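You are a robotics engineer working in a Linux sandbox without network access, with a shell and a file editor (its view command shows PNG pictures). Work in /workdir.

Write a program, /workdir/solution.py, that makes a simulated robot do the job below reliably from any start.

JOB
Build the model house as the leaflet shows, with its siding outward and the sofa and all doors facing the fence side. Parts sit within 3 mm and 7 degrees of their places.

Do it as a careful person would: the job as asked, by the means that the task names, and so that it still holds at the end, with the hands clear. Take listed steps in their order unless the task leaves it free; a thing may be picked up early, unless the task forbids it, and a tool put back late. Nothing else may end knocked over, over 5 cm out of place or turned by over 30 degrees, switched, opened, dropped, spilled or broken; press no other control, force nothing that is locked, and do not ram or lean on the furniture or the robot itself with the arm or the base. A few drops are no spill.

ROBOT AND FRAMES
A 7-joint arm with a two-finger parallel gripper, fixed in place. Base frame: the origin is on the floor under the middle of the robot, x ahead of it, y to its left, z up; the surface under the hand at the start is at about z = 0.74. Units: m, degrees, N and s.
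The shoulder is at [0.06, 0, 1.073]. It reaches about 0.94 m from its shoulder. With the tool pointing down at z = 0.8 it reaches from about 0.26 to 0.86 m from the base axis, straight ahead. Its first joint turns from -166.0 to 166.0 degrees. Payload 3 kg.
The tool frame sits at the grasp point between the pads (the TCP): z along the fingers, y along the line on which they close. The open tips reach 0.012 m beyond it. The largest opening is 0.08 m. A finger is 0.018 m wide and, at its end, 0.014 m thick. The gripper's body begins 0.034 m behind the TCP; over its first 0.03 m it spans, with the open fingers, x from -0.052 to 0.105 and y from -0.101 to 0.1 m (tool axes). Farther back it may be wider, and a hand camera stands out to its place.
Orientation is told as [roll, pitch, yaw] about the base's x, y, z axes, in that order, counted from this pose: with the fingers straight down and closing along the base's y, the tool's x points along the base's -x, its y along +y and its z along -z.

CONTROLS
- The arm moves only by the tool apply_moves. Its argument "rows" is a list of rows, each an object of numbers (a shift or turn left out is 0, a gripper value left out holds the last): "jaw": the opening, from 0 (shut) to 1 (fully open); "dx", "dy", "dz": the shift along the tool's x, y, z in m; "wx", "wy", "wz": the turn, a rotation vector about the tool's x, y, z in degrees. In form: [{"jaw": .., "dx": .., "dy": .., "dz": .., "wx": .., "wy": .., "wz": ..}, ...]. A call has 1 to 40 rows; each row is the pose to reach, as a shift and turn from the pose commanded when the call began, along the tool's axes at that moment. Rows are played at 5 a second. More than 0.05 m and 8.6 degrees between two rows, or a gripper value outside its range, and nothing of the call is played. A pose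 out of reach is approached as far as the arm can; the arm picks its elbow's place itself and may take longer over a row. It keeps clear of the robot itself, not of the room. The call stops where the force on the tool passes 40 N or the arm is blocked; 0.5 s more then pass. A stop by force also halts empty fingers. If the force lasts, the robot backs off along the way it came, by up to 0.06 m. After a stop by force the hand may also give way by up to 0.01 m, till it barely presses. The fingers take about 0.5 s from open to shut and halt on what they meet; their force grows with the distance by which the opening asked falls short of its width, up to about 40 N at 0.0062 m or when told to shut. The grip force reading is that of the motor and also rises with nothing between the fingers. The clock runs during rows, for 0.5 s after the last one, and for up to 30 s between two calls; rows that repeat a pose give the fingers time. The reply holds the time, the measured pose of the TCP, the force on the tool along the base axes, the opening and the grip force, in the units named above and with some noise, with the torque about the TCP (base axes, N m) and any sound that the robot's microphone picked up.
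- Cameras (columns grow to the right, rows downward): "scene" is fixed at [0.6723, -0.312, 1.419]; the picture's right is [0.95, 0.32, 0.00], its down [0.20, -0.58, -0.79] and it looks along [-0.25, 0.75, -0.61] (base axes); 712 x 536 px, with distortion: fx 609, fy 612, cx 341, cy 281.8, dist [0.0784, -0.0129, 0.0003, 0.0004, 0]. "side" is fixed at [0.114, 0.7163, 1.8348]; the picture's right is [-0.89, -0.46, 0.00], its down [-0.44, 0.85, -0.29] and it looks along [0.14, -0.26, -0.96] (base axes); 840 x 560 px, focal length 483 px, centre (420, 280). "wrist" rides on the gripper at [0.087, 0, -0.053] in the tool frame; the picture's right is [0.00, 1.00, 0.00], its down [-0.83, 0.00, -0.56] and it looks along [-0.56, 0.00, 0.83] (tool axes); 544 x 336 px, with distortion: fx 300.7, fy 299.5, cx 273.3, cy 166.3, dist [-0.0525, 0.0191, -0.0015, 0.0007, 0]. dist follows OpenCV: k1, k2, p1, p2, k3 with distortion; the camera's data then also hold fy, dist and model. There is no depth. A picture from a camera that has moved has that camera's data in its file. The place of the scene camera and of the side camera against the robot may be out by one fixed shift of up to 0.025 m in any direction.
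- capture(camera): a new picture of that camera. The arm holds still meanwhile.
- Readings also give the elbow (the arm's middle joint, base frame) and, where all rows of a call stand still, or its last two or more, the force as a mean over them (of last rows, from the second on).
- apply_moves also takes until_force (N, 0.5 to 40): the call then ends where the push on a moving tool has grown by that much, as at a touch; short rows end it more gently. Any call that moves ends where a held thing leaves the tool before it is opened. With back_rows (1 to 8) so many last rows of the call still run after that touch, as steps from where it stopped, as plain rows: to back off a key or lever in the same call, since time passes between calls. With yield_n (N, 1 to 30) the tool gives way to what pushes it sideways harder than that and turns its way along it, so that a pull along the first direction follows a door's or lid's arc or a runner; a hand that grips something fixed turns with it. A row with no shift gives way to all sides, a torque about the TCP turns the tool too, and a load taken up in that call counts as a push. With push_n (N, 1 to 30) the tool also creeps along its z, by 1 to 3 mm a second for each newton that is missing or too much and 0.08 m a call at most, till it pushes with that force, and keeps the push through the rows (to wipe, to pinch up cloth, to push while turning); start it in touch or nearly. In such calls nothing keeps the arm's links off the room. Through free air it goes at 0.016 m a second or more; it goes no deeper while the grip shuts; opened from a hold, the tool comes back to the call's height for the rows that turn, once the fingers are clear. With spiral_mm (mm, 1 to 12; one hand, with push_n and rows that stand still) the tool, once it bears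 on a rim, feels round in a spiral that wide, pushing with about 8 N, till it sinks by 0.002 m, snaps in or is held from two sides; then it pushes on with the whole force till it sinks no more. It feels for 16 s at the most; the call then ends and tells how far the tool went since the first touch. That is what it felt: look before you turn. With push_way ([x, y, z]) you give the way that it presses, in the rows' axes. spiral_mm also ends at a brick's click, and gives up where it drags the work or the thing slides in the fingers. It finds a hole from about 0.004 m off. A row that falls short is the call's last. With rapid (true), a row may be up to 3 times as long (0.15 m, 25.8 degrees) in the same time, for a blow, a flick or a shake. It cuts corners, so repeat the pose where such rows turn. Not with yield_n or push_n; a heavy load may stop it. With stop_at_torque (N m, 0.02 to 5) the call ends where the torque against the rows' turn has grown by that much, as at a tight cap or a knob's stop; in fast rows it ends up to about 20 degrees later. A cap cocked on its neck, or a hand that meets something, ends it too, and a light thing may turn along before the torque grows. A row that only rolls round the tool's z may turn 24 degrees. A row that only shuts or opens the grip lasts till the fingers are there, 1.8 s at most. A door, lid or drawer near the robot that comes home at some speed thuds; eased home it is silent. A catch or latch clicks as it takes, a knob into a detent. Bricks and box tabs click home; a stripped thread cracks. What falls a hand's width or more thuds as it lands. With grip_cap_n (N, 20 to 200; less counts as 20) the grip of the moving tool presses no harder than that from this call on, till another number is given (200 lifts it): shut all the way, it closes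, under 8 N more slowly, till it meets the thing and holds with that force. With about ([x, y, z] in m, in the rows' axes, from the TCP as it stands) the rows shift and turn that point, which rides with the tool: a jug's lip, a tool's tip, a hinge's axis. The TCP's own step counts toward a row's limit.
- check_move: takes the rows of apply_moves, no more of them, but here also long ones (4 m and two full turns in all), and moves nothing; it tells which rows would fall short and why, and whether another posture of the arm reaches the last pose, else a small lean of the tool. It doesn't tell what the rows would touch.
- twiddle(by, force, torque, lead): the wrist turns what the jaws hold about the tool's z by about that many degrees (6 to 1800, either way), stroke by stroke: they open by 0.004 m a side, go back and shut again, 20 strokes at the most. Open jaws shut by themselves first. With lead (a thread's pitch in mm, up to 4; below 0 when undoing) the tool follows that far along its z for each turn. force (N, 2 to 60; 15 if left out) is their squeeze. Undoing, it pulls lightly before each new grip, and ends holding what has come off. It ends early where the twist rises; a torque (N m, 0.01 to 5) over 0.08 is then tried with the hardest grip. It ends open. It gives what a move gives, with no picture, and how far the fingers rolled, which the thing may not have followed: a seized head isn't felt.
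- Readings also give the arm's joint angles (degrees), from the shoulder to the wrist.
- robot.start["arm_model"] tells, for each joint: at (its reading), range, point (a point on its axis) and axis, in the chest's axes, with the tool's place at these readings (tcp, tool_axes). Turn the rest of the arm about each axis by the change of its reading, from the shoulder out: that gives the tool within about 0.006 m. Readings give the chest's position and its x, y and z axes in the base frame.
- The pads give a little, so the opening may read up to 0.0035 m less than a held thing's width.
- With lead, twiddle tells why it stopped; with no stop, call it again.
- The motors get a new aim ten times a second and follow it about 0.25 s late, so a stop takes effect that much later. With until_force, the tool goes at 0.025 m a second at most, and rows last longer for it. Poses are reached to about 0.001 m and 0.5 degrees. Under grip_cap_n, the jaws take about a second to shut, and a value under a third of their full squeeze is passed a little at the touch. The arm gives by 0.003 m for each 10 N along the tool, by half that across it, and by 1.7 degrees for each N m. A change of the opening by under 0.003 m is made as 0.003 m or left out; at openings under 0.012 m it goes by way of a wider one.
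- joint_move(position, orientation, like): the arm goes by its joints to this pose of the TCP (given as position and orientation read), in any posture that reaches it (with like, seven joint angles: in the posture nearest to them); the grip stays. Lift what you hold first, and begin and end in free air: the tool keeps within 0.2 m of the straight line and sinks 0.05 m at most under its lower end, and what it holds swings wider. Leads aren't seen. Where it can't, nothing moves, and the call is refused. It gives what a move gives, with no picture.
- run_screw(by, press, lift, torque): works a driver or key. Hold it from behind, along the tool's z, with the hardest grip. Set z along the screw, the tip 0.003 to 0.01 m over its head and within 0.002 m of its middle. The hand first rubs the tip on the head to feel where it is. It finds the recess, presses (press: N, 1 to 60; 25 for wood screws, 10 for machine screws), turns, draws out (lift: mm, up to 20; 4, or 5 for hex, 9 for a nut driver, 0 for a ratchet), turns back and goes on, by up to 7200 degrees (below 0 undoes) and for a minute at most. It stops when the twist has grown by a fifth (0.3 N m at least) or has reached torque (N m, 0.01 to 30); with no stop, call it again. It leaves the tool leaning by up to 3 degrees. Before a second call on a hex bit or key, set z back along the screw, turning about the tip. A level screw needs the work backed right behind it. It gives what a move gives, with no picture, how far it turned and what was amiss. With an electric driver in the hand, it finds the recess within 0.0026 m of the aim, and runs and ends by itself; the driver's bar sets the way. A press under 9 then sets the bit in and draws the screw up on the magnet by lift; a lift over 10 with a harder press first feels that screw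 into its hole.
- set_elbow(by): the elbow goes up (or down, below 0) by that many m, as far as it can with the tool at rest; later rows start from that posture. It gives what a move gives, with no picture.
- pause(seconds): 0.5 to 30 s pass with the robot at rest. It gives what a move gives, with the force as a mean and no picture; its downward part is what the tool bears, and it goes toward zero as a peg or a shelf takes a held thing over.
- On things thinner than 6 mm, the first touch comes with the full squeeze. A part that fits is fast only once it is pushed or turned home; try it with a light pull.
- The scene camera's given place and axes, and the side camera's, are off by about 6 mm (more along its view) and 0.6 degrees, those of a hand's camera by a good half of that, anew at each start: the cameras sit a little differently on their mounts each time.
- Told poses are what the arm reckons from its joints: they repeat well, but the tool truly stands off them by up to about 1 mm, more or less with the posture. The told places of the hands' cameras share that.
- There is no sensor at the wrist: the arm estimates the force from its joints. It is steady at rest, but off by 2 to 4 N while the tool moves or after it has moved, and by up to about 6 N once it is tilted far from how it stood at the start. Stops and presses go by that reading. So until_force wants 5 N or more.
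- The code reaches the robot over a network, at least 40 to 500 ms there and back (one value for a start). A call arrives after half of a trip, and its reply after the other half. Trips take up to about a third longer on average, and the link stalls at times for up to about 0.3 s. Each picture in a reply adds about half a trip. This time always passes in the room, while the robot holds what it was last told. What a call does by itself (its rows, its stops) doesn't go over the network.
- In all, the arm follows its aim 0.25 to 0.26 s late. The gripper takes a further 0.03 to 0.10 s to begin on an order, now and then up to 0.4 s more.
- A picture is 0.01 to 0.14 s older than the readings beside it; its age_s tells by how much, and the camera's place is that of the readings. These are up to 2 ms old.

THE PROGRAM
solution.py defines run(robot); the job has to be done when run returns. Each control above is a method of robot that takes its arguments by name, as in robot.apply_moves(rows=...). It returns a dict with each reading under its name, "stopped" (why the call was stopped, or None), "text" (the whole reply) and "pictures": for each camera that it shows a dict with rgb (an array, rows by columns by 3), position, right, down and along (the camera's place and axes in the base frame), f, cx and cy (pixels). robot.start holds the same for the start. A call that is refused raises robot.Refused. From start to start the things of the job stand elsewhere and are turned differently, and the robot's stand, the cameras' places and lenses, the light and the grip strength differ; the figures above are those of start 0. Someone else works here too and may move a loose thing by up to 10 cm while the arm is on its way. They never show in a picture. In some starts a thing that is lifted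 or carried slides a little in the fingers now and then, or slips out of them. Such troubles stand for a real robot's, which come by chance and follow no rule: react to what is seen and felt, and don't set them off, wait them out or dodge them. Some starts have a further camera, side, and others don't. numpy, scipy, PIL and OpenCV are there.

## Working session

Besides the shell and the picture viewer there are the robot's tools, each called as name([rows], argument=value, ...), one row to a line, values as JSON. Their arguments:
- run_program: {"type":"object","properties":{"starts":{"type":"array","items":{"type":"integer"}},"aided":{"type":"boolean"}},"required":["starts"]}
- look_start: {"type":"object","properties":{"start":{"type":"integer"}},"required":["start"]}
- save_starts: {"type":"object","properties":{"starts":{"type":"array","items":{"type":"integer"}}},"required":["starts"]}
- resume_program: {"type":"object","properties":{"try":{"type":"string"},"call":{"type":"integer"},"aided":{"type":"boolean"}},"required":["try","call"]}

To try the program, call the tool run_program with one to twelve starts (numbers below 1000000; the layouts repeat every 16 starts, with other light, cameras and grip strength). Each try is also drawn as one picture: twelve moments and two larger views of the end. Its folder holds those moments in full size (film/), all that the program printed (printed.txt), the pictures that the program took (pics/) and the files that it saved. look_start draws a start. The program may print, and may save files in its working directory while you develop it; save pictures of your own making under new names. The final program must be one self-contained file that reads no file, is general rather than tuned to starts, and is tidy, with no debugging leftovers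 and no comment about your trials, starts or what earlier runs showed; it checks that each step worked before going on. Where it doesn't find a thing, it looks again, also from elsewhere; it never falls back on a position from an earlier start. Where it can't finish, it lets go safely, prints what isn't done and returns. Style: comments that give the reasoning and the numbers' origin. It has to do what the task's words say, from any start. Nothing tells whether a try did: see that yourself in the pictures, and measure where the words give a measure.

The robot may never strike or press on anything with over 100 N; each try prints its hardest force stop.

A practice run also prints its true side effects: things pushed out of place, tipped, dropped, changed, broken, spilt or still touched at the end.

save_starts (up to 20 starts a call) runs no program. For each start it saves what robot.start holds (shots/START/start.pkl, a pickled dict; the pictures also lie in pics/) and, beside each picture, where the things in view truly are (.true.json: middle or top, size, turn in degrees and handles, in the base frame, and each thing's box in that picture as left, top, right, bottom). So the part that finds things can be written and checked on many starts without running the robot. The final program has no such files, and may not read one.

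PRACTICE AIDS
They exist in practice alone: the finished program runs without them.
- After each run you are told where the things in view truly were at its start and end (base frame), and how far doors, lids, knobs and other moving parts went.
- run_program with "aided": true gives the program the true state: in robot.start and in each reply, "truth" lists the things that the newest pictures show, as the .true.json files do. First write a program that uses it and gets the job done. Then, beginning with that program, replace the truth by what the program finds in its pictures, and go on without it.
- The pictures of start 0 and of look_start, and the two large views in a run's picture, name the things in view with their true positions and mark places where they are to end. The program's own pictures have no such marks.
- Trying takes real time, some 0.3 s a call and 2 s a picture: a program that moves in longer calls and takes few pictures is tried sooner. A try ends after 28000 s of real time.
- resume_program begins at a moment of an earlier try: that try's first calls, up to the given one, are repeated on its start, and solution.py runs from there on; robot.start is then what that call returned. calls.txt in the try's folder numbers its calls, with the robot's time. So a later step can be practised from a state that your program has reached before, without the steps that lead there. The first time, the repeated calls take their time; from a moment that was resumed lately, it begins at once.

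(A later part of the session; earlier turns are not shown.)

```bash
cd /workdir && cat src/i_build.py
```

```text
# ---------------------------------------------------------------- building

# N. A touch is the least that the force reading tells; much more turns a wall in the fingers.
TOUCH, PUSH = 5, 10
SOFT_GRIP, FULL_GRIP = 20, 200
EASY = 5   # the cost of a carry that no detour could better by much


class Builder(Tracker):
    """Takes the parts to their places."""

    def __init__(self, robot):
        super().__init__(robot)
        self.done = []
        self.leg = None          # the carry that is under way
        self.just_found = None   # a part that was seen from all sides a moment ago

    def build(self):
        for step in STEPS:
            # A mishap may have knocked other parts, and after the garage the house is closed.
            if self.insist(step) > 1 or step.name in ("garage", STEPS[-1].name):
                self.mend()

    def insist(self, step):
        """Does a step; tells how many tries that took."""
        for tries in range(1, 9):
            try:
                self.recover(step)
                self.do(step)
                self.done.append(step)
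                return tries
            except Trouble as trouble:
                print(f"{step.name}: {trouble}")
        raise Trouble(f"the {step.name} couldn't be built in")

    def mend(self):
        """Looks at the work from all sides, and does those steps again whose parts don't sit."""
        views = self.look_round(self.things["base"].at[:3, 3] + 0.03 * Z, 0.33, 58)
        self.see_stand(views, "base")
        for step in [step for step in STEPS if step in self.done]:
            name = self.used[step.name]
            if self.sight.shows(views, self.things[name], self.others(name)) and not self.seen_at(views, name, step.place):
                self.done.remove(step)
                self.lose(name)
                self.insist(step)

    def recover(self, step):
        """Gets back to empty fingers and a known pose for every part."""
        if self.held and self.arm.gripping:
            self.put_aside()
        if self.held:
            self.lost[self.held.name], self.held = self.held.moved(self.arm.at @ self.held.at, False), None
        for name in list(self.lost):
            self.find_again(name, step.place)
            self.just_found = name

    def do(self, step):
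        names = [b.name for b in self.things.values() if b.shape is step.shape and b.name not in self.used.values()]
        for _ in range(6):
            parts = [self.things[name] for name in ([self.used[step.name]] if step.name in self.used else names)]
            if self.sits(parts[0], step.place):
                return self.put(parts[0].moved(self.goal(step.place)), self.used[step.place.carrier])
            routes = [route for route in (self.route(part, step.place) for part in parts) if route]
            if not routes:
                raise Trouble("there is no way to take it to its place")
            _, self.leg, place = min(routes, key=lambda route: route[0])
            self.used[step.name] = self.leg.start.name
            self.take(self.leg)
            self.set_down(place)
        raise Trouble("it doesn't get nearer to its place")

    def free_spots(self, room, count=3):
        """The roomiest spots of the table within easy reach, well apart (mm, in its frame)."""
        spots = np.array([(x, y, 0) for x in range(-500, 501, 25) for y in range(-270, 151, 25)], float)
        points = apply(self.top.at, spots * MM)
        reach = np.linalg.norm((points - SHOULDER)[:, :2], axis=1)
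        merit = np.array([room.gap(point[None], 0.15) for point in points]) - 0.25 * np.abs(reach - 0.5)
        for _ in range(count):
            best = spots[merit.argmax()]
            merit[np.linalg.norm(spots - best, axis=1) < 120] = -np.inf
            yield best

    def parks(self, part):
        """Places where a part can be set down, to be taken another way."""
        long = (part.shape.high - part.shape.low)[0]
        out = [slot for slot, room in self.slots if part.shape not in LOOSE.values() and long <= room
               and all(apart(self.goal(slot), body.at)[0] > 0.02 for body in self.things.values())]
        for spot, (rest, cost) in itertools.product(self.free_spots(self.room(part.name, -1)), rests_of(part.shape)):
            upright = rest[2, 2] > 0.999
            yaws = range(0, max(part.shape.period, 1) if upright else 360, 45)
            out += [Place(None, (*spot, yaw), 0, rest=rest, cost=cost) for yaw in yaws]
        return out

    def route(self, part, home):
        """The cheapest way home as (cost, first Leg, the Place where that ends), or None."""
        room = self.room(part.name)
        stands = [Stand(part, room), Stand(part.moved(self.goal(home)), room)]
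        leg = stands[0].carry_to(stands[1])
        if leg and leg.cost < EASY:
            return leg.cost, leg, home
        parks = self.parks(part)
        stands += [Stand(part.moved(self.goal(place)), room) for place in parks]
        way = cheapest_way(stands, np.array([0, 0] + [place.cost for place in parks]))
        return way and (*way[:2], [None, home, *parks][way[2]])

    def hold_at(self, place):
        """The Hold with which the part in the fingers can be left at a Place, or None."""
        return Stand(self.held.moved(self.goal(place), False), self.room()).hold(self.leg.index, False)

    def put_aside(self):
        holds = [(self.hold_at(place), place) for place in self.parks(self.held)]
        holds = [(hold.cost + place.cost, place) for hold, place in holds if hold]
        if not holds:
            raise Trouble("there is no place to put it down")
        self.set_down(min(holds, key=lambda pair: pair[0])[1])

    def take(self, leg):
        name, grasp = leg.start.name, leg.grasp
        grip = leg.take.like @ grasp.tool
        views = self.side_view(name, leg.start.at @ grip)
        self.travel(raised(backed(leg.start.at @ grip), STANDOFF - BACK), leg.take.opening)
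        found = self.see_part(views + [self.arm.look()], name)
        if found.merit > LIKELY:
            self.follow(found.body)
        elif name != self.just_found:
            self.lose(name)
            raise Trouble("it isn't where it was")
        self.just_found, tool = None, self.things[name].at @ grip
        self.arm.go([raised(backed(tool), 0.75 * STANDOFF - BACK)])
        if self.arm.go([backed(tool), tool], row=0.005, until_force=PUSH):
            self.arm.learn()
        elif apart(self.arm.at, tool)[0] < 2 * MM:   # the fingertips have come down beside a flat part
            self.arm.go([raised(self.arm.at, 1 * MM)])
        else:
            self.give_up(name, leg.take.opening, "the fingers met something")
        # Closing centres the part between the pads and squares it; along the pads it stays put.
        off = step_of(inv(self.arm.at) @ tool) * [1, 0, 1, 0, 1, 0]
        # Pads that wedge a part against what it stands on press hard, so the full squeeze comes in the air.
        self.arm.grip(0, grip_cap_n=SOFT_GRIP)
        if not -4.5 * MM < self.arm.width - grasp.width < 1.5 * MM:
            self.give_up(name, leg.take.opening, "the jaws didn't close on it")
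        self.held = Body(name, self.things.pop(name).shape, from_step(off) @ inv(grasp.tool), held=True)
        self.arm.gripping, start = True, self.arm.aim
        self.arm.play([raised(start, h * MM) for h in (1, 3, 6)])
        self.arm.play([raised(start, h * MM) for h in (10, 18, 30, 45)], 0,
                      grip_cap_n=FULL_GRIP if grasp.area > 40 else SOFT_GRIP)

    def let_go(self, opening):
        self.arm.grip(opening)
        out = backed(self.arm.aim)
        self.arm.play([between(self.arm.aim, out, share) for share in (0.12, 0.32, 0.6, 1)]
                      + [raised(out, share * (STANDOFF - BACK)) for share in (0.6, 1)])

    def give_up(self, name, opening, reason):
        self.lose(name)
        self.let_go(opening)
        raise Trouble(reason)

    def set_down(self, place):
        def tool_for(offset):
            return self.spot(place) @ offset @ place.rest @ hold.like @ inv(self.held.at)

        def miss():
            return (self.arm.at @ self.held.at @ inv(hold.like) - self.goal(place))[:3, 3]

        def height():
            return miss()[2]

        def look():
            view = self.arm.look()
            self.see_held(view)
            if place.carrier:
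                self.see_carrier([view], self.used[place.carrier])

        hold = None
        for _ in range(6):
            if not hold or np.linalg.norm(miss()[:2]) > 0.025 or height() > place.lead_in[0][2, 3] + 0.045:
                hold = self.hold_at(place)
                if not hold:
                    raise Trouble("the hand has no room at its place")
                self.travel(raised(tool_for(place.lead_in[0]), 0.02))
                look()
                continue
            if height() > place.entry + 5 * MM:
                self.arm.go([tool_for(place.lead_in[0])], row=0.012)
                if not self.arm.go([tool_for(p) for p in place.lead_in[1:]], row=3 * MM, until_force=TOUCH):
                    look()
                    continue
                self.arm.learn()
            else:
                self.arm.go([tool_for(shift(z=place.entry + 8 * MM))], row=4 * MM)
                self.arm.go([tool_for(shift(z=place.entry + 3 * MM))], row=3 * MM)
            self.arm.go([tool_for(shift(z=-2.5 * MM))], row=1.2 * MM, until_force=TOUCH)
            if height() > place.seat:
                look()
            if height() > max(place.seat, place.entry - 1.5 * MM) and np.linalg.norm(miss()[:2]) < 1.2 * MM:
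                self.arm.feel_down(PUSH, 3 * MM)
                look()
            if place.seat < height() < place.entry - 1.5 * MM:
                self.arm.go([raised(self.arm.aim, -height() - 2.5 * MM)], row=1.2 * MM, until_force=PUSH)
            if height() < place.seat:
                return self.leave(place, hold)
        raise Trouble("it doesn't go in")

    def leave(self, place, hold):
        name, carrier = self.held.name, self.used.get(place.carrier)
        self.put(self.held.moved(self.goal(place) @ hold.like, False), carrier)
        self.held = None
        self.let_go(hold.opening)
        views = [self.arm.look()] + self.side_view(name, self.arm.aim)
        if carrier:
            self.see_carrier(views, carrier)
        if not self.seen_at(views, name, place):
            self.lose(name)
            raise Trouble("it doesn't seem to sit right")

    def finish(self):
        """Leaves nothing in the fingers and the hand well clear."""
        try:
            if self.held and self.arm.gripping:
                self.put_aside()
        except Trouble:
            if self.held and self.arm.gripping:
                self.arm.gripping = False
                self.arm.go([raised(self.arm.aim, self.table - self.arm.aim[2, 3])], row=4 * MM, until_force=TOUCH)
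                self.let_go(min(self.arm.width + 6 * MM, FULL_OPENING))
        self.arm.go([raised(self.arm.aim, max(0, self.table + 0.25 - self.arm.aim[2, 3]))])


def run(robot):
    builder = Builder(robot)
    try:
        builder.survey()
        builder.build()
    except Trouble as trouble:
        print(f"Stopped: {trouble}. Not done:", ", ".join(step.name for step in STEPS if step not in builder.done))
    builder.finish()
```

```bash
cd /workdir && cat src/h_track.py
```

```text
# ---------------------------------------------------------------- keeping track

# Leeways for a fit, in mm along and degrees about the axes of the base frame or, in hand, of the tool.
LEVEL = (3, 3, 0.5, 0.1, 0.1, 1)
PLAY = (0.5, 0.5, 0.1, 0.1, 0.1, 0.4)
IN_RACK = (2, 2, 0.3, 0.7, 0.7, 1)
IN_HAND = (0.7, 0.15, 0.3, 0.3, 0.8, 0.3)
SLIPPED = (2, 0.15, 2, 0.3, 2, 0.3)
SEATED = (1, 1, 1.5, 1, 1, 2)
MOVED = 0.13   # the job says by up to 10 cm


class Tracker(Surveyor):
    """Measures the things again as the work goes on, and finds those that have strayed."""

    def __init__(self, robot):
        super().__init__(robot)
        self.used = {"base": "base", "rack": "rack"}   # the thing that each step has chosen, by name

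    def spot(self, place):
        """The level frame of a Place."""
        return (self.things[self.used[place.carrier]] if place.carrier else self.top).at @ place.at

    def goal(self, place):
        return self.spot(place) @ place.rest

    def sits(self, part, place):
        """Within the job's 3 mm and 7 degrees, and with no corner left up on a rim (5 mm at least)."""
        goal, shape = self.goal(place), part.shape
        off = misplacement(shape, part.at, goal)
        moves = (apply(off, [shape.middle, *shape.hull]) - [shape.middle, *shape.hull]) @ goal[:3, :3].T
        return np.linalg.norm(moves[0]) < 3 * MM and apart(off, np.eye(4))[1] < 7 and np.abs(moves[:, 2]).max() < 3 * MM

    def stand_under(self, name):
        return self.stand_under(self.carriers[name]) if self.carriers[name] else name

    def lose(self, name):
        self.lost[name] = self.things.pop(name)

    def look_round(self, point, distance, dip):
        return [view for aside in (-80, 0, 80, 160)
                for view in self.add_view(point, distance, dip, bearing(point) + aside + np.array([0, 25, -25]))]

    def see_stand(self, views, name):
        """Measures the base or the rack anew. Where it has been moved, the hand goes to look for it."""
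        old, others = self.standing(self.things[name]), self.others(name)
        body, _ = self.sight.fit(views, old, others, LEVEL)
        if not self.sight.shows(views, old, others) or self.sight.judge(views, body, others).merit > LIKELY:
            return self.follow(body)
        views = self.look_round(apply(old.at, old.shape.middle), 0.42, 72)
        others = [b for b in others if b.held or self.stand_under(b.name) != name]
        starts = turned_about_middle(old.shape, old.at, Z, range(-60, 61, 3))
        self.follow(self.standing(self.sight.locate(views, old, others, starts, MOVED)[0].body))
        body, _ = self.sight.fit(views, self.things[name], self.others(name), LEVEL)
        if self.sight.judge(views, body, self.others(name)).merit < LIKELY:
            self.follow(old)
            raise Trouble(f"the {name} wasn't found")
        self.follow(body)

    def see_carrier(self, views, name):
        """Measures what stands on the table under the named thing, then that thing itself."""
        self.see_stand(views, self.stand_under(name))
        if self.carriers[name]:
            self.follow(self.sight.fit(views, self.things[name], self.others(name), PLAY, (3, 2))[0])

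    def see_part(self, views, name):
        """A Finding of a part about where it was."""
        part = self.things[name]
        if self.carriers[name]:
            return self.sight.locate(views, part, self.others(name), [part.at], 5 * MM, IN_RACK)[0]
        near = turned_about_middle(part.shape, part.at, Z, (-8, -4, 0, 4, 8) if part.shape.period else [0])
        return self.sight.locate(views, part, self.others(name), near, 8 * MM)[0]

    def see_held(self, view):
        """Measures how the part sits in the fingers; it may have slid along the pads."""
        held, others = self.held, self.others(self.held.name)

        def way(found):
            return np.linalg.norm(apply(found.body.at, held.shape.hull) - apply(held.at, held.shape.hull), axis=1).max()

        stayed = self.sight.judge([view], self.sight.fit([view], held, others, IN_HAND, (4, 2))[0], others)
        tiles = [[shift(x * MM, 0, z * MM) @ turn(Y, a) @ held.at for a in range(-9, 10, 3)]
                 for x, z in itertools.product((-7, 0, 7), repeat=2)]
        slid = max((self.sight.locate([view], held, others, starts, 4 * MM, SLIPPED, (X, Z), 1)[0] for starts in tiles),
                   key=lambda found: found.support * (1 - 10 * way(found)))
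        # Rounded edges fit a little better 2 or 3 mm off, so a short slide has to be plain.
        lead = 1.25 if way(slid) > 3.5 * MM else 1.6
        self.held = (slid if slid.support > lead * max(stayed.support, 0) + 5 else stayed).body
        return stayed, slid

    def side_view(self, name, tool):
        """A picture across the hand camera's view at a grasp, where thin parts stand edge on."""
        part = self.things[name]
        middle, distance = apply(part.at, part.shape.middle), 0.17 + part.shape.radius

        def hidden(heading):
            eye = (aimed(middle, heading, 52, distance) @ TOLD_MOUNT)[:3, 3]
            return cast(eye, middle[None], self.others(name))[0][0] < 0.95

        view = self.look_at(middle, distance, 52, sorted(yaw_of(tool) + np.array([90, -90, 50, -50]), key=hidden))
        return [view] if view else []

    def seen_at(self, views, name, place):
        """Whether the pictures show a part in its place, rather than partly or wholly up on the rim."""
        part, starts = self.things[name], []
        for axis, long in zip(part.at[:3, :2].T, (part.shape.high - part.shape.low)[1::-1]):
            tilt = min(10, np.degrees(place.entry / long))
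            starts += turned_about_middle(part.shape, raised(part.at, place.entry / 2), axis, (-tilt, tilt))
        found = max((self.sight.locate(views, part, self.others(name), [start], 5 * MM, SEATED, keep=1)[0]
                     for start in [part.at, raised(part.at, place.entry), *starts]), key=lambda f: f.support)
        self.found = found
        return found.merit > 0.9 * LIKELY and self.sits(found.body, place)

    def find_again(self, name, home):
        """Looks for a lost part: round where it was last, then all over the table."""
        old = self.lost[name]

        def trace(views, centre, span, hints):
            ground = Ground([*self.others(), self.top], centre, span, self.table)
            hints = [*hints, *(self.goal(place) for place in [home] + [slot for slot, _ in self.slots])]
            return self.sight.trace(views, old, self.others(), ground, hints, max(home.entry, TAB_DEEP * MM))

        for aside in (None, 0, 30):
            self.views, centre, span = [], np.r_[apply(old.at, old.shape.middle)[:2], self.table + 0.03], 0.2
            if aside is None:
                self.look_round(centre, 0.33, 68)
            else:
                self.scan(aside)
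                self.look_round(self.things["base"].at[:3, 3], 0.36, 68)
                centre, span = self.top.at[:3, 3], 0.7
            views = list(self.views)
            for stand in ("base", "rack"):
                self.see_stand(views, stand)
            found = trace(views, centre, span, [old.at])
            middle = apply(found.body.at, old.shape.middle)
            views = self.look_round(middle, 0.17 + old.shape.radius, 58) if found.merit > 0.5 * LIKELY else []
            found = trace(views, middle, old.shape.radius + 0.03, [found.body.at]) if views else found
            if views and found.merit > LIKELY:
                del self.lost[name]
                return self.put(self.settled(found.body))
        raise Trouble(f"the {name} wasn't found")

    def settled(self, part):
        """A part that seems to lie level on the table, the base or the rack is taken to do so exactly."""
        up, middle = part.at[2, :3], pose(apply(part.at, part.shape.middle))
        side = np.sign(up) * (np.abs(up) > np.cos(np.radians(3)))
        if not side.any():
            return part
        level = middle @ from_step(np.r_[0, 0, 0, np.cross(part.at[:3, :3] @ side, Z)]) @ inv(middle) @ part.at
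        floors = [self.table, self.things["base"].at[2, 3], self.things["rack"].at[2, 3]]
        gap = min(apply(level, part.shape.hull)[:, 2].min() - floors, key=abs)
        return part.moved(raised(level, -gap)) if abs(gap) < 2 * MM else part
```

```bash
cd /workdir && cat src/a_geom.py src/b_kit.py
```

```text
import functools
import itertools

import cv2
import numpy as np
from scipy import ndimage
from scipy.sparse.csgraph import dijkstra
from scipy.spatial import ConvexHull, cKDTree
from scipy.spatial.transform import Rotation

MM = 1e-3
X, Y, Z = np.eye(3)


# ---------------------------------------------------------------- poses
# A pose is a 4 x 4 matrix; lengths are in m and angles in degrees.

def pose(p=(0, 0, 0), rot=np.eye(3)):
    out = np.eye(4)
    out[:3, :3], out[:3, 3] = rot, p
    return out


def shift(x=0.0, y=0.0, z=0.0):
    return pose((x, y, z))


def turn(axis, degrees):
    return pose(rot=cv2.Rodrigues(unit(axis) * np.radians(degrees))[0])


def flat(x, y, z, yaw):
    return shift(x, y, z) @ turn(Z, yaw)


def inv(a):
    return pose(-a[:3, :3].T @ a[:3, 3], a[:3, :3].T)


def apply(a, points):
    return np.asarray(points, float) @ a[:3, :3].T + a[:3, 3]


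def unit(v):
    v = np.asarray(v, float)
    return v / np.maximum(np.linalg.norm(v, axis=-1, keepdims=True), 1e-12)


def yaw_of(a):
    return np.degrees(np.arctan2(a[1, 0], a[0, 0]))


def wrap(degrees, period=360.0):
    return (degrees + period / 2) % period - period / 2


def step_of(a):
    """A pose as six numbers: its shift and its rotation vector (radians)."""
    return np.r_[a[:3, 3], Rotation.from_matrix(a[:3, :3]).as_rotvec()]


def from_step(six):
    return pose(six[:3], cv2.Rodrigues(np.array(six[3:], float))[0])


def apart(a, b):
    """Distance and angle between two poses."""
    six = step_of(inv(a) @ b)
    return np.linalg.norm(six[:3]), np.degrees(np.linalg.norm(six[3:]))


def raised(a, height):
    return shift(z=height) @ a


# The six ways in which a box can lie, and all 24 in which it can stand square to the axes.
SIDES_UP = [np.eye(4), turn(X, 90), turn(X, -90), turn(Y, 90), turn(Y, -90), turn(X, 180)]
SQUARE_TURNS = np.array([(turn(Z, a) @ side)[:3, :3] for side in SIDES_UP for a in range(0, 360, 90)])


# ---------------------------------------------------------------- shapes

def box(x, y, z):
    """The corners of a box; a single number is a width about zero."""
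    spans = [(-s / 2, s / 2) if np.isscalar(s) else s for s in (x, y, z)]
    return np.array(list(itertools.product(*spans)), float)


def rect(cx, cy, wide, deep, z):
    return np.array([(cx + i * wide / 2, cy + j * deep / 2, z)
                     for i, j in ((-1, -1), (1, -1), (1, 1), (-1, 1))])


def circle(cx, cy, diameter, z, n=32):
    a = np.arange(n) * 2 * np.pi / n
    return np.c_[cx + diameter / 2 * np.cos(a), cy + diameter / 2 * np.sin(a), np.full(n, z)]


def drum(diameter, z0, z1, n=32):
    return np.r_[circle(0, 0, diameter, z0, n), circle(0, 0, diameter, z1, n)]


def facets(corners):
    """The hull of some points and the distinct planes (n, d) that bound it."""
    hull = ConvexHull(corners)
    _, first, which = np.unique(np.round(hull.equations, 5) + 0.0, axis=0,
                                return_index=True, return_inverse=True)
    return hull, hull.equations[first], which.ravel()


def outside(planes, points):
    """How far points are outside a convex solid; a lower bound that is exact over its faces."""
    return (planes[:, :3] @ points.T + planes[:, 3:]).max(0)


class Shape:
    """What a thing looks like and what room it takes, given in mm.

    It is made of convex solids, which hide things and collide, of edges, which
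    are looked for in pictures, and of spots whose paint is known.
    """
    EDGE_STEP = 1.0
    halo = 0.5 * MM   # how much larger it counts where it may hide another thing
    paints = ()       # none for a thing whose paint isn't known all over

    def __init__(self):
        self.solids, self.corners, self._lines, self._spots = [], [], [], []

    def line(self, a, b, n1, n2=None, bevel=0.0, rim_only=False):
        """An edge between faces with these normals; rim_only: seen as an outline alone."""
        self._lines.append((np.array(a, float), np.array(b, float), unit(n1),
                            unit(n1 if n2 is None else n2), bevel, rim_only))

    def loop(self, points, normal):
        for a, b in zip(points, np.roll(points, -1, axis=0)):
            self.line(a, b, normal)

    def spots(self, points, normal, paint):
        self._spots += [(p, normal, paint) for p in np.reshape(points, (-1, 3))]

    def solid(self, corners, paint=None, bevel=0.0, edges=True, step=5.0):
        """edges: True, False, or a test of an edge's two ends."""
        corners = np.asarray(corners, float)
        hull, planes, which = facets(corners)
        self.solids.append(planes * [1, 1, 1, MM])
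        self.corners.append(corners[hull.vertices] * MM)
        for i, beside in enumerate(hull.neighbors if edges else ()):
            for k, j in enumerate(beside):
                if which[i] < which[j]:
                    a, b = corners[np.delete(hull.simplices[i], k)]
                    n1, n2 = planes[which[i], :3], planes[which[j], :3]
                    if edges is True or edges(a, b):
                        self.line(a, b, n1, n2, bevel, rim_only=n1 @ n2 > 0.9)
        for i, plane in enumerate(planes if paint else ()):
            face = corners[np.unique(hull.simplices[which == i])]
            area = sum(np.linalg.norm(np.cross(*(t[1:] - t[0]))) / 2
                       for t in corners[hull.simplices[which == i]])
            count = int(np.clip(round(area / step ** 2), 1, 40))
            mix = np.random.default_rng(i).dirichlet(np.full(len(face), 0.6), count)
            self.spots(0.75 * mix @ face + 0.25 * face.mean(0), plane[:3], paint)
        return self

    def finish(self):
        """Turns the edges into samples, each on the axis of its edge's rounding."""
        rows = []
        for index, (a, b, n1, n2, bevel, rim_only) in enumerate(self._lines):
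            length = np.linalg.norm(b - a)
            n = max(1, int(round(length / self.EDGE_STEP)))
            inward = -bevel * (n1 + n2) / (1 + n1 @ n2)
            for s in (np.arange(n) + 0.5) / n:
                rows.append(np.r_[(a + s * (b - a) + inward) * MM, (b - a) / length, n1, n2,
                                  bevel * MM, rim_only, index])
        rows = np.reshape(rows, (-1, 15))
        self.points, self.along, self.n1, self.n2 = np.split(rows[:, :12], 4, axis=1)
        self.bevel, self.rim_only, self.line_of = rows[:, 12], rows[:, 13] > 0, rows[:, 14].astype(int)
        self.sharp = self.points + (self.n1 + self.n2) * (
            self.bevel / (1 + (self.n1 * self.n2).sum(1)))[:, None]
        # Golden-ratio ranks: any leading share of them is spread evenly along an edge.
        self.rank = np.arange(len(rows)) * 0.6180339887 % 1
        self.spot_points = np.reshape([s[0] for s in self._spots], (-1, 3)) * MM
        self.spot_normals = np.reshape([s[1] for s in self._spots], (-1, 3)).astype(float)
        self.spot_paints = np.array([s[2] for s in self._spots])
        every = np.concatenate(self.corners)
        self.hull = every[ConvexHull(every).vertices]
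        self.low, self.high = every.min(0), every.max(0)
        self.middle = (self.low + self.high) / 2
        self.radius = np.linalg.norm(every - self.middle, axis=1).max()
        return self

    def first_hit(self, eye, points, grow=0.0):
        """What share of each sight line from the eye to a point is free of the solids (own frame)."""
        share, rays = np.ones(len(points)), points - eye
        reach = np.clip(rays @ (self.middle - eye) / (rays * rays).sum(1), 0, 1)
        near = np.flatnonzero(np.linalg.norm(eye + reach[:, None] * rays - self.middle, axis=1)
                              < self.radius + abs(grow))
        for planes in self.solids if len(near) else ():
            start = planes[:, :3] @ eye + planes[:, 3] - grow
            rate = planes[:, :3] @ rays[near].T
            at = -start[:, None] / np.where(np.abs(rate) < 1e-12, 1e-12, rate)
            enter = np.maximum(np.where(rate < 0, at, 0).max(0), 0)
            leave = np.where(rate >= 0, at, 1).min(0)
            share[near] = np.minimum(share[near], np.where(enter < leave, enter, 1))
        return share

    def clearance(self, points):
        """How far points (own frame) are outside all the solids."""
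        return np.min([outside(planes, points) for planes in self.solids], axis=0)
# ---------------------------------------------------------------- the kit
# All sizes are in mm, measured once on close pictures of the parts. A part's frame has z up,
# its origin in the middle of the face it rests on when built in, and its front (siding, door,
# seat) toward -y. The base's origin is the middle of its lawn, with the fence side toward -y.

HOUSE_X, HOUSE_Y = -75.0, 35.0
WALL_HIGH, TAB_DEEP = 62.0, 8.0


def above(z):
    return lambda a, b: max(a[2], b[2]) > z + 0.01


def on_front(s, y, cx, wide, z0, z1, paint=None):
    """A painted rectangle on a face that looks toward -y."""
    s.loop(np.array([(cx - wide / 2, y, z0), (cx + wide / 2, y, z0),
                     (cx + wide / 2, y, z1), (cx - wide / 2, y, z1)]), -Y)
    if paint:
        s.spots([(cx + i * wide, y, z0 + k * (z1 - z0))
                 for i in (-0.25, 0, 0.25) for k in (0.25, 0.5, 0.75)], -Y, paint)


def make_base():
    s = Shape().solid(box(330, 210, (-20, 0)), edges=lambda a, b: min(a[2], b[2]) > -1)
    hx, hy = HOUSE_X, HOUSE_Y
    for opening in [(hx, hy - 45, 95.8, 6.7), (hx, hy + 45, 95.8, 6.7),
                    (hx - 63, hy, 6.7, 72.8), (hx + 63, hy, 6.7, 72.8),
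                    (-122, -88, 51.2, 5.7), (-28, -88, 51.2, 5.7),
                    (40, 45, 49.2, 67.2), (124, -45, 23.2, 29.2), (-93, 43, 45.2, 21.2)]:
        s.loop(rect(*opening, 0), Z)
    for ring in [(124, 52, 51.2), (124, 52, 64.3), (-41, 49, 19.2)]:
        s.loop(circle(*ring, 0, 48), Z)
    for x, y in ((hx - 8, -14), (hx + 8, -14), (18, 11), (62, 11)):   # path and driveway
        s.line((x, -105, 0), (x, y, 0), Z)
    s.spots([(x, y, 0) for x in (-155, -110, -40, 5, 80, 155) for y in (-70, -40)], Z, "green")
    s.spots([(x, y, 0) for x in (-155, 5, 80) for y in (10, 50, 95)], Z, "green")
    s.spots([(x, y, 0) for x in (-120, -95, -70, -45) for y in (10, 68)], Z, "wood")
    s.spots([(40, y, 0) for y in (-85, -55, -25, -5)], Z, "grey")
    s.spots([(40, 30, 0), (40, 60, 0), (124, 52, 0), (124, -45, 0)], Z, "wood")   # the recesses' floors
    return s.finish()


def make_table():
    """Its origin is the middle of its top, with the robot toward -y."""
    s = Shape().solid(box(1200, 700, (-25, 0)), bevel=2, edges=lambda a, b: min(a[2], b[2]) > -1)
    s.spots([(x, -330, 0) for x in range(-550, 551, 100)], Z, "table")
    s.spots([(x, y, 0) for x in (-580, 580) for y in range(-300, 100, 100)], Z, "table")
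    return s.finish()


def make_surroundings():
    """In the table's frame: the wall with its brochure rack, the water cooler and the dispenser."""
    s = Shape()
    for x, y in (((-900, 900), (290, 500)), ((-900, -620), (-150, 290)), ((650, 900), (150, 290))):
        s.solid(box(x, y, (0, 1000)), edges=False)
    return s.finish()


RACK_WALL_SLOTS = [(0, y) for y in (-67.5, -22.5, 22.5, 67.5)]
RACK_FENCE_SLOTS = [(x, 135.5) for x in (-45, 45)]


def make_rack(loaded=False):
    """Its origin lies on its top, midway between the two middle wall slots."""
    s = Shape().solid(box(176, (-89, 157), (-18, 0)), edges=above(-18))
    s.spots([(x, y, 0) for x in (-80, -68, 68, 80) for y in range(-80, 100, 30)], Z, "slate")
    s.spots([(x, y, 0) for x in (-70, -25, 25, 70) for y in (110, 150)], Z, "slate")
    for x, y in () if loaded else RACK_FENCE_SLOTS:
        s.loop(rect(x, y, 51.2, 5.7, 0), Z)
    for (_, y), side in itertools.product(() if loaded else RACK_WALL_SLOTS, (-3.35, 3.35)):
        s.line((-36, y + side, 0), (36, y + side, 0), Z)
    for _, y in RACK_WALL_SLOTS if loaded else ():
        s.solid(box(96, (y - 3, y + 3), (0, WALL_HIGH)), edges=lambda a, b: a[0] != b[0] and a[2] > 0)
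        s.spots([(x, y, WALL_HIGH) for x in range(-42, 43, 12)], Z, "wood")
    return s.finish()


def make_leaflet():
    """A board that leans back from its foot, with all the room under it counted as solid."""
    lean = turn(X, 60)
    face = apply(lean, rect(0, 155, 424, 310, 0)) + 2 * Z
    s = Shape().solid(np.r_[face, face * [1, 1, 0], rect(0, 90, 424, 180, 0)], edges=False)
    s.loop(face, lean[:3, 2])
    s.loop(apply(lean, rect(102, 45.5, 108, 69, 0)) + 2 * Z, lean[:3, 2])   # the view from above
    printed = {"green": [(60, 27), (90, 27), (132, 20), (150, 40), (-62, 38), (-85, 22)],
               "red": [(60, 48), (60, 68), (90, 48), (90, 68), (-120, 72), (-105, 68)],
               "paper": [(x, y) for x in (-185, -25, 25, 185) for y in (25, 60)]}
    for paint, places in printed.items():
        s.spots(apply(lean, [(x, y, 0) for x, y in places]) + 2 * Z, lean[:3, 2], paint)
    return s.finish()


def make_wall(long, windows, door=False, peg=False):
    s = Shape().solid(box(long, 6, (0, WALL_HIGH)))
    s.solid(box(long - 24, 6, (-TAB_DEEP, 0)), edges=False)
    for x in windows:
        on_front(s, -3, x, 22.5, 22.5, 47.5, "glass")
    if door:
        on_front(s, -3, 0, 19, 0, 45, "door")
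    if peg:
        s.solid(drum(5, WALL_HIGH, WALL_HIGH + 7.5, 12), edges=False)
    along = np.linspace(-long / 2 + 5, long / 2 - 5, 9)
    s.spots([(x, -3, z) for x in along for z in (52, 57)], -Y, "yellow")
    s.spots([(x, -3, z) for x in along[[0, 1, 2, 6, 7, 8]] for z in (8, 15)], -Y, "yellow")
    s.spots([(x, 3, z) for x in along for z in (15, 35, 55)], Y, "wood")
    s.spots([(x, 0, WALL_HIGH) for x in along], Z, "wood")
    for side in (-1, 1):
        s.spots([(side * long / 2, 0, z) for z in (10, 25, 40, 55)], side * X, "wood")
    return s.finish()


def make_fence():
    s = Shape().solid(box(76, 4.5, (0, 5)), "white", bevel=0.4)
    for x in range(-35, 36, 10):
        s.solid(box((x - 3, x + 3), 4.5, (5, 28)), "white", bevel=0.6, edges=above(5), step=8)
    s.solid(box(70, 3, (16, 20)), edges=False)
    s.solid(box(50, 4.5, (-TAB_DEEP, 0)), edges=False)
    return s.finish()


def make_sofa():
    s = Shape().solid(box(44, 20, (0, 14)), "blue", bevel=2,
                      edges=lambda a, b: min(a[2], b[2]) < 1 or max(a[1], b[1]) < 0)
    s.solid(box(43.6, (4, 10), (14, 26)), "blue", bevel=2, edges=above(14))
    for x in ((-21.8, -17), (17, 21.8)):
        s.solid(box(x, (-10, 4), (14, 20)), "blue", bevel=1.5,
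                edges=lambda a, b: max(a[2], b[2]) > 15 and min(a[1], b[1]) < 0)
    return s.finish()


def make_heater():
    s = Shape().solid(np.r_[drum(18, 0, 39), circle(0, 0, 16.5, 41), circle(0, 0, 13, 42)], edges=False)
    for a, b in zip(circle(0, 0, 18, 0), np.roll(circle(0, 0, 18, 0), 1, axis=0)):
        out = unit(a + b)
        s.line(a, b, out, -Z, bevel=1, rim_only=True)
        s.line(a + 42 * Z, b + 42 * Z, out, Z, bevel=3.5, rim_only=True)
        s.line(a + Z, a + 39 * Z, out, apply(turn(Z, 360 / 32), out), rim_only=True)
    for z in (10, 20, 30):
        for p in circle(0, 0, 18, z, 8):
            s.spots(p, unit(p * [1, 1, 0]), "steel")
    s.spots(circle(0, 0, 11, 42, 6), Z, "steel")
    return s.solid(drum(6, 42, 47, 16), edges=above(42)).finish()


def make_attic():
    s = Shape().solid(box(140, 100, (0, 8)), "wood", step=12)
    s.solid(box(50, 12, (8, 26)), "wood", bevel=0.8, step=8)
    for x in (-63, 63):
        s.loop(circle(x, 0, 6.6, 8, 16), Z)
    return s.finish()


ROOF_RIDGE, ROOF_EAVE = 44.0, 1.3
CHIMNEY_X = 52.0


def make_house_roof():
    def slope(y):
        return ROOF_RIDGE - abs(y) * (ROOF_RIDGE - ROOF_EAVE) / 56

    ends = [(x, y, slope(y)) for x in (-75, 75) for y in (-56, 0, 56)]
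    s = Shape().solid(np.r_[rect(0, 0, 150, 112, 0), ends], "red", step=12,
                      edges=lambda a, b: a[1] != 0 or b[1] != 0)
    s.solid(box((-43, 27), 12, (slope(6), 56)), "red", bevel=1.2, edges=above(slope(6)), step=8)
    half = 7.6
    for side in (-1, 1):
        normal = (0, side * (ROOF_RIDGE - ROOF_EAVE), 56)
        rim = [(CHIMNEY_X + i * half, side * j * half, slope(j * half))
               for i, j in ((-1, 0), (-1, 1), (1, 1), (1, 0))]
        for a, b in zip(rim, rim[1:]):
            s.line(a, b, normal)
    return s.finish()


def make_chimney():
    s = Shape().solid(box(14, 14, (0, 39)), "brick", bevel=0.5, edges=lambda a, b: min(a[2], b[2]) < 1)
    return s.solid(box(17, 17, (39, 43)), "dark", bevel=0.5).finish()


def make_garage():
    s = Shape().solid(box(48, 66, (0, 44)))
    s.loop(rect(0, 0, 38, 56, 44), Z)
    on_front(s, -33, 0, 38, 4, 36, "grey")
    for side in (-1, 1):
        s.spots([(side * 24, y, z) for y in (-24, -8, 8, 24) for z in (10, 22, 34)], side * X, "yellow")
        s.spots([(side * 21.5, y, 44) for y in (-24, -8, 8, 24)], Z, "yellow")
        s.spots([(x, side * 30.5, 44) for x in (-15, 0, 15)], Z, "yellow")
    s.spots([(x, 33, z) for x in (-10, 0, 10) for z in (12, 20, 28)], Y, "yellow")
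    s.spots([(x, y, 44) for x in (-10, 10) for y in (-18, 0, 18)], Z, "yellow")
    return s.finish()


def make_garage_roof():
    s = Shape().solid(box(54, 72, (0, 9)), "dark", bevel=0.5, step=10)
    return s.solid(box(37, 55, (-8, 0)), edges=False).finish()


def make_pool():
    s = Shape().solid(drum(50, 0, 20, 48))
    s.loop(circle(0, 0, 45, 20, 48), Z)
    s.spots(np.r_[circle(0, 0, 34, 20, 12), circle(0, 0, 16, 20, 6)], Z, "water")
    s.spots(circle(0, 0, 34, 0, 6), -Z, "white")
    for p in circle(0, 0, 50, 10, 8):
        s.spots(p, unit(p * [1, 1, 0]), "white")
    return s.finish()


def make_doghouse():
    ridge = [(0, -14, 30), (0, 14, 30)]
    s = Shape().solid(np.r_[box(22, 28, (0, 20)), ridge], bevel=0.6)
    s.spots([(x, -14, z) for x in (-3, 0, 3) for z in (6, 9, 12)], -Y, "hole")
    s.spots([(x, 14, z) for x in (-3, 0, 3) for z in (6, 9, 12)], Y, "orange")
    for side in (-1, 1):
        s.spots([(side * 11, y, z) for y in (-9, 0, 9) for z in (6, 14)], side * X, "orange")
        s.spots([(side * x, y, 30 - x * 10 / 11) for x in (3, 7) for y in (-9, 0, 9)],
                unit((side * 10, 0, 11)), "orange")
    return s.finish()


def make_finger(side):
    """In the tool's axes, with its pad's face at y = 0."""
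    s, mirror = Shape(), np.array([1, side, 1])
    s.solid(box(18, (0, 14.6), (-5, 12)) * mirror, edges=False)
    s.solid(np.r_[box(18, (9, 16), (-5, -4)), box(21, (17, 27), (-34, -19))] * mirror, edges=False)
    s.line(mirror * (9, 9.35, -3), mirror * (9, 9.35, 7), X)      # dark pad against white finger
    s.line(mirror * (9, 1, 10.15), mirror * (9, 8, 10.15), X)     # the pad's tip, rounded off
    s.line(mirror * (7, 8.55, -5.1), mirror * (-7, 8.55, -5.1), -Z)   # the pad's back
    s.halo = 2 * MM
    return s.finish()


def kind(shape, paints, period, grips=()):
    """Tells a shape what a search for it and a grasp on it have to know.

    paints: what to look for; period: the turn about z after which it is the same (0: round);
    grips: boxes with the axes along which the jaws may close on them.
    """
    shape.paints, shape.period, shape.grips = paints, period, grips
    shape.likes = [turn(Z, a) for a in np.arange(0, 360, period or 15)]
    return shape


def wall_kind(long, windows, **features):
    return kind(make_wall(long, windows, **features), ("yellow", "wood"), 360,
                [(box(long, 6, (0, WALL_HIGH)), "y"), (box(long - 24, 6, (-TAB_DEEP, WALL_HIGH)), "z")])


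BASE = kind(make_base(), ("green",), 360)
RACK, FULL_RACK = kind(make_rack(), ("slate",), 360), kind(make_rack(loaded=True), ("slate",), 360)
TABLE_TOP = kind(make_table(), ("table",), 360)
LEAFLET, SURROUNDINGS = make_leaflet(), make_surroundings()
LOOSE = {   # the large and plain ones first: each one found narrows the search for the rest
    "house roof": kind(make_house_roof(), ("red",), 360, [(box((-43, 27), 12, (40, 56)), "y")]),
    "attic floor": kind(make_attic(), ("wood",), 180, [(box(50, 12, (8, 26)), "xy")]),
    "garage": kind(make_garage(), ("yellow",), 360, [(box(48, 66, (0, 44)), "xy")]),
    "garage roof": kind(make_garage_roof(), ("dark",), 180, [(box(54, 72, (0, 9)), "xy")]),
    "pool": kind(make_pool(), ("water",), 0, [(box(6, 50, (0, 20)), "y")]),
    "sofa": kind(make_sofa(), ("blue",), 360, [(box(44, 20, (0, 19)), "x"), (box(44, 20, (0, 17)), "y")]),
    "doghouse": kind(make_doghouse(), ("orange",), 360, [(box(22, 28, (0, 20)), "x"), (box(20, 28, (0, 24)), "y")]),
    "chimney": kind(make_chimney(), ("brick", "dark"), 90, [(box(17, 17, (39, 43)), "y")]),
    "heater": kind(make_heater(), ("steel",), 0, [(box(6, 18, (0, 39)), "y")]),
}
WALLS = {"end wall": wall_kind(96, [0], peg=True), "door wall": wall_kind(119, [-37, 37], door=True),
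         "window wall": wall_kind(119, [-37, 0, 37])}
FENCE = kind(make_fence(), ("white",), 180, [(box(76, 4.5, (0, 28)), "xy"), (box(50, 4.5, (-TAB_DEEP, 28)), "z")])
KINDS = {**LOOSE, **WALLS, "fence": FENCE}


class Place:
    """Where a part is to go (mm, degrees), in the frame of what carries it.

    entry: how far above its place the part is when it starts to fit in.
    lead_in: the way down to there, as (shift along the part, height, tilt).
    rest: its pose at that spot, if it isn't upright; cost: how unwelcome it is as a stop on the way.
    """

    def __init__(self, carrier, at, entry, lead_in=(), rest=np.eye(4), cost=1.5):
        self.carrier, self.entry, self.rest, self.cost = carrier, entry * MM, rest, cost
        self.seat = max(2 * MM, 0.3 * self.entry) if entry else 5 * MM   # from here it drops home by itself
        self.at = flat(*np.multiply(at[:3], MM), at[3])
        self.lead_in = [shift(x * MM, 0, z * MM) @ turn(Y, tilt)
                        for x, z, tilt in [*(lead_in or [(0, entry + 12, 0)]), (0, entry + 3, 0)]]


class Step:
    def __init__(self, name, part, *place):
        self.name, self.shape, self.place = name, KINDS[part], Place(*place)


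# A long wall has only 0.5 mm a side between the end walls, but these can lean outward a little.
# So one corner dips in first and pushes its end wall aside, which makes room for the other.
BETWEEN_WALLS = [(-2.5, WALL_HIGH + 14, 4), (-2.5, WALL_HIGH, 4), (2, WALL_HIGH, 4), (2, WALL_HIGH - 5, 0),
                 (0, WALL_HIGH - 9, 0)]

# The leaflet's steps 2 to 8. Within a step the lower part comes first, to leave the hand room.
STEPS = [
    Step("sofa", "sofa", "base", (-93, 43, -5, 0), 5),
    Step("heater", "heater", "base", (-41, 49, -7, 0), 7),
    Step("left wall", "end wall", "base", (HOUSE_X - 63, HOUSE_Y, 0, -90), TAB_DEEP),
    Step("right wall", "end wall", "base", (HOUSE_X + 63, HOUSE_Y, 0, 90), TAB_DEEP),
    Step("door wall", "door wall", "base", (HOUSE_X, HOUSE_Y - 45, 0, 0), TAB_DEEP, BETWEEN_WALLS),
    Step("window wall", "window wall", "base", (HOUSE_X, HOUSE_Y + 45, 0, 180), TAB_DEEP, BETWEEN_WALLS),
    Step("garage", "garage", "base", (40, 45, -5, 0), 5),
    Step("attic floor", "attic floor", "base", (HOUSE_X, HOUSE_Y, WALL_HIGH, 0), 7.5),
    Step("garage roof", "garage roof", "garage", (0, 0, 44, 0), 8),
    Step("house roof", "house roof", "attic floor", (0, 0, 8, 0), 18),
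    Step("pool", "pool", "base", (124, 52, -5, 0), 5),
    Step("doghouse", "doghouse", "base", (124, -45, -5, 0), 5),
    Step("chimney", "chimney", "house roof", (CHIMNEY_X, 0, 26, 0), 18),
    Step("right fence", "fence", "base", (-28, -88, 0, 0), TAB_DEEP),
    Step("left fence", "fence", "base", (-122, -88, 0, 0), TAB_DEEP),
]
```

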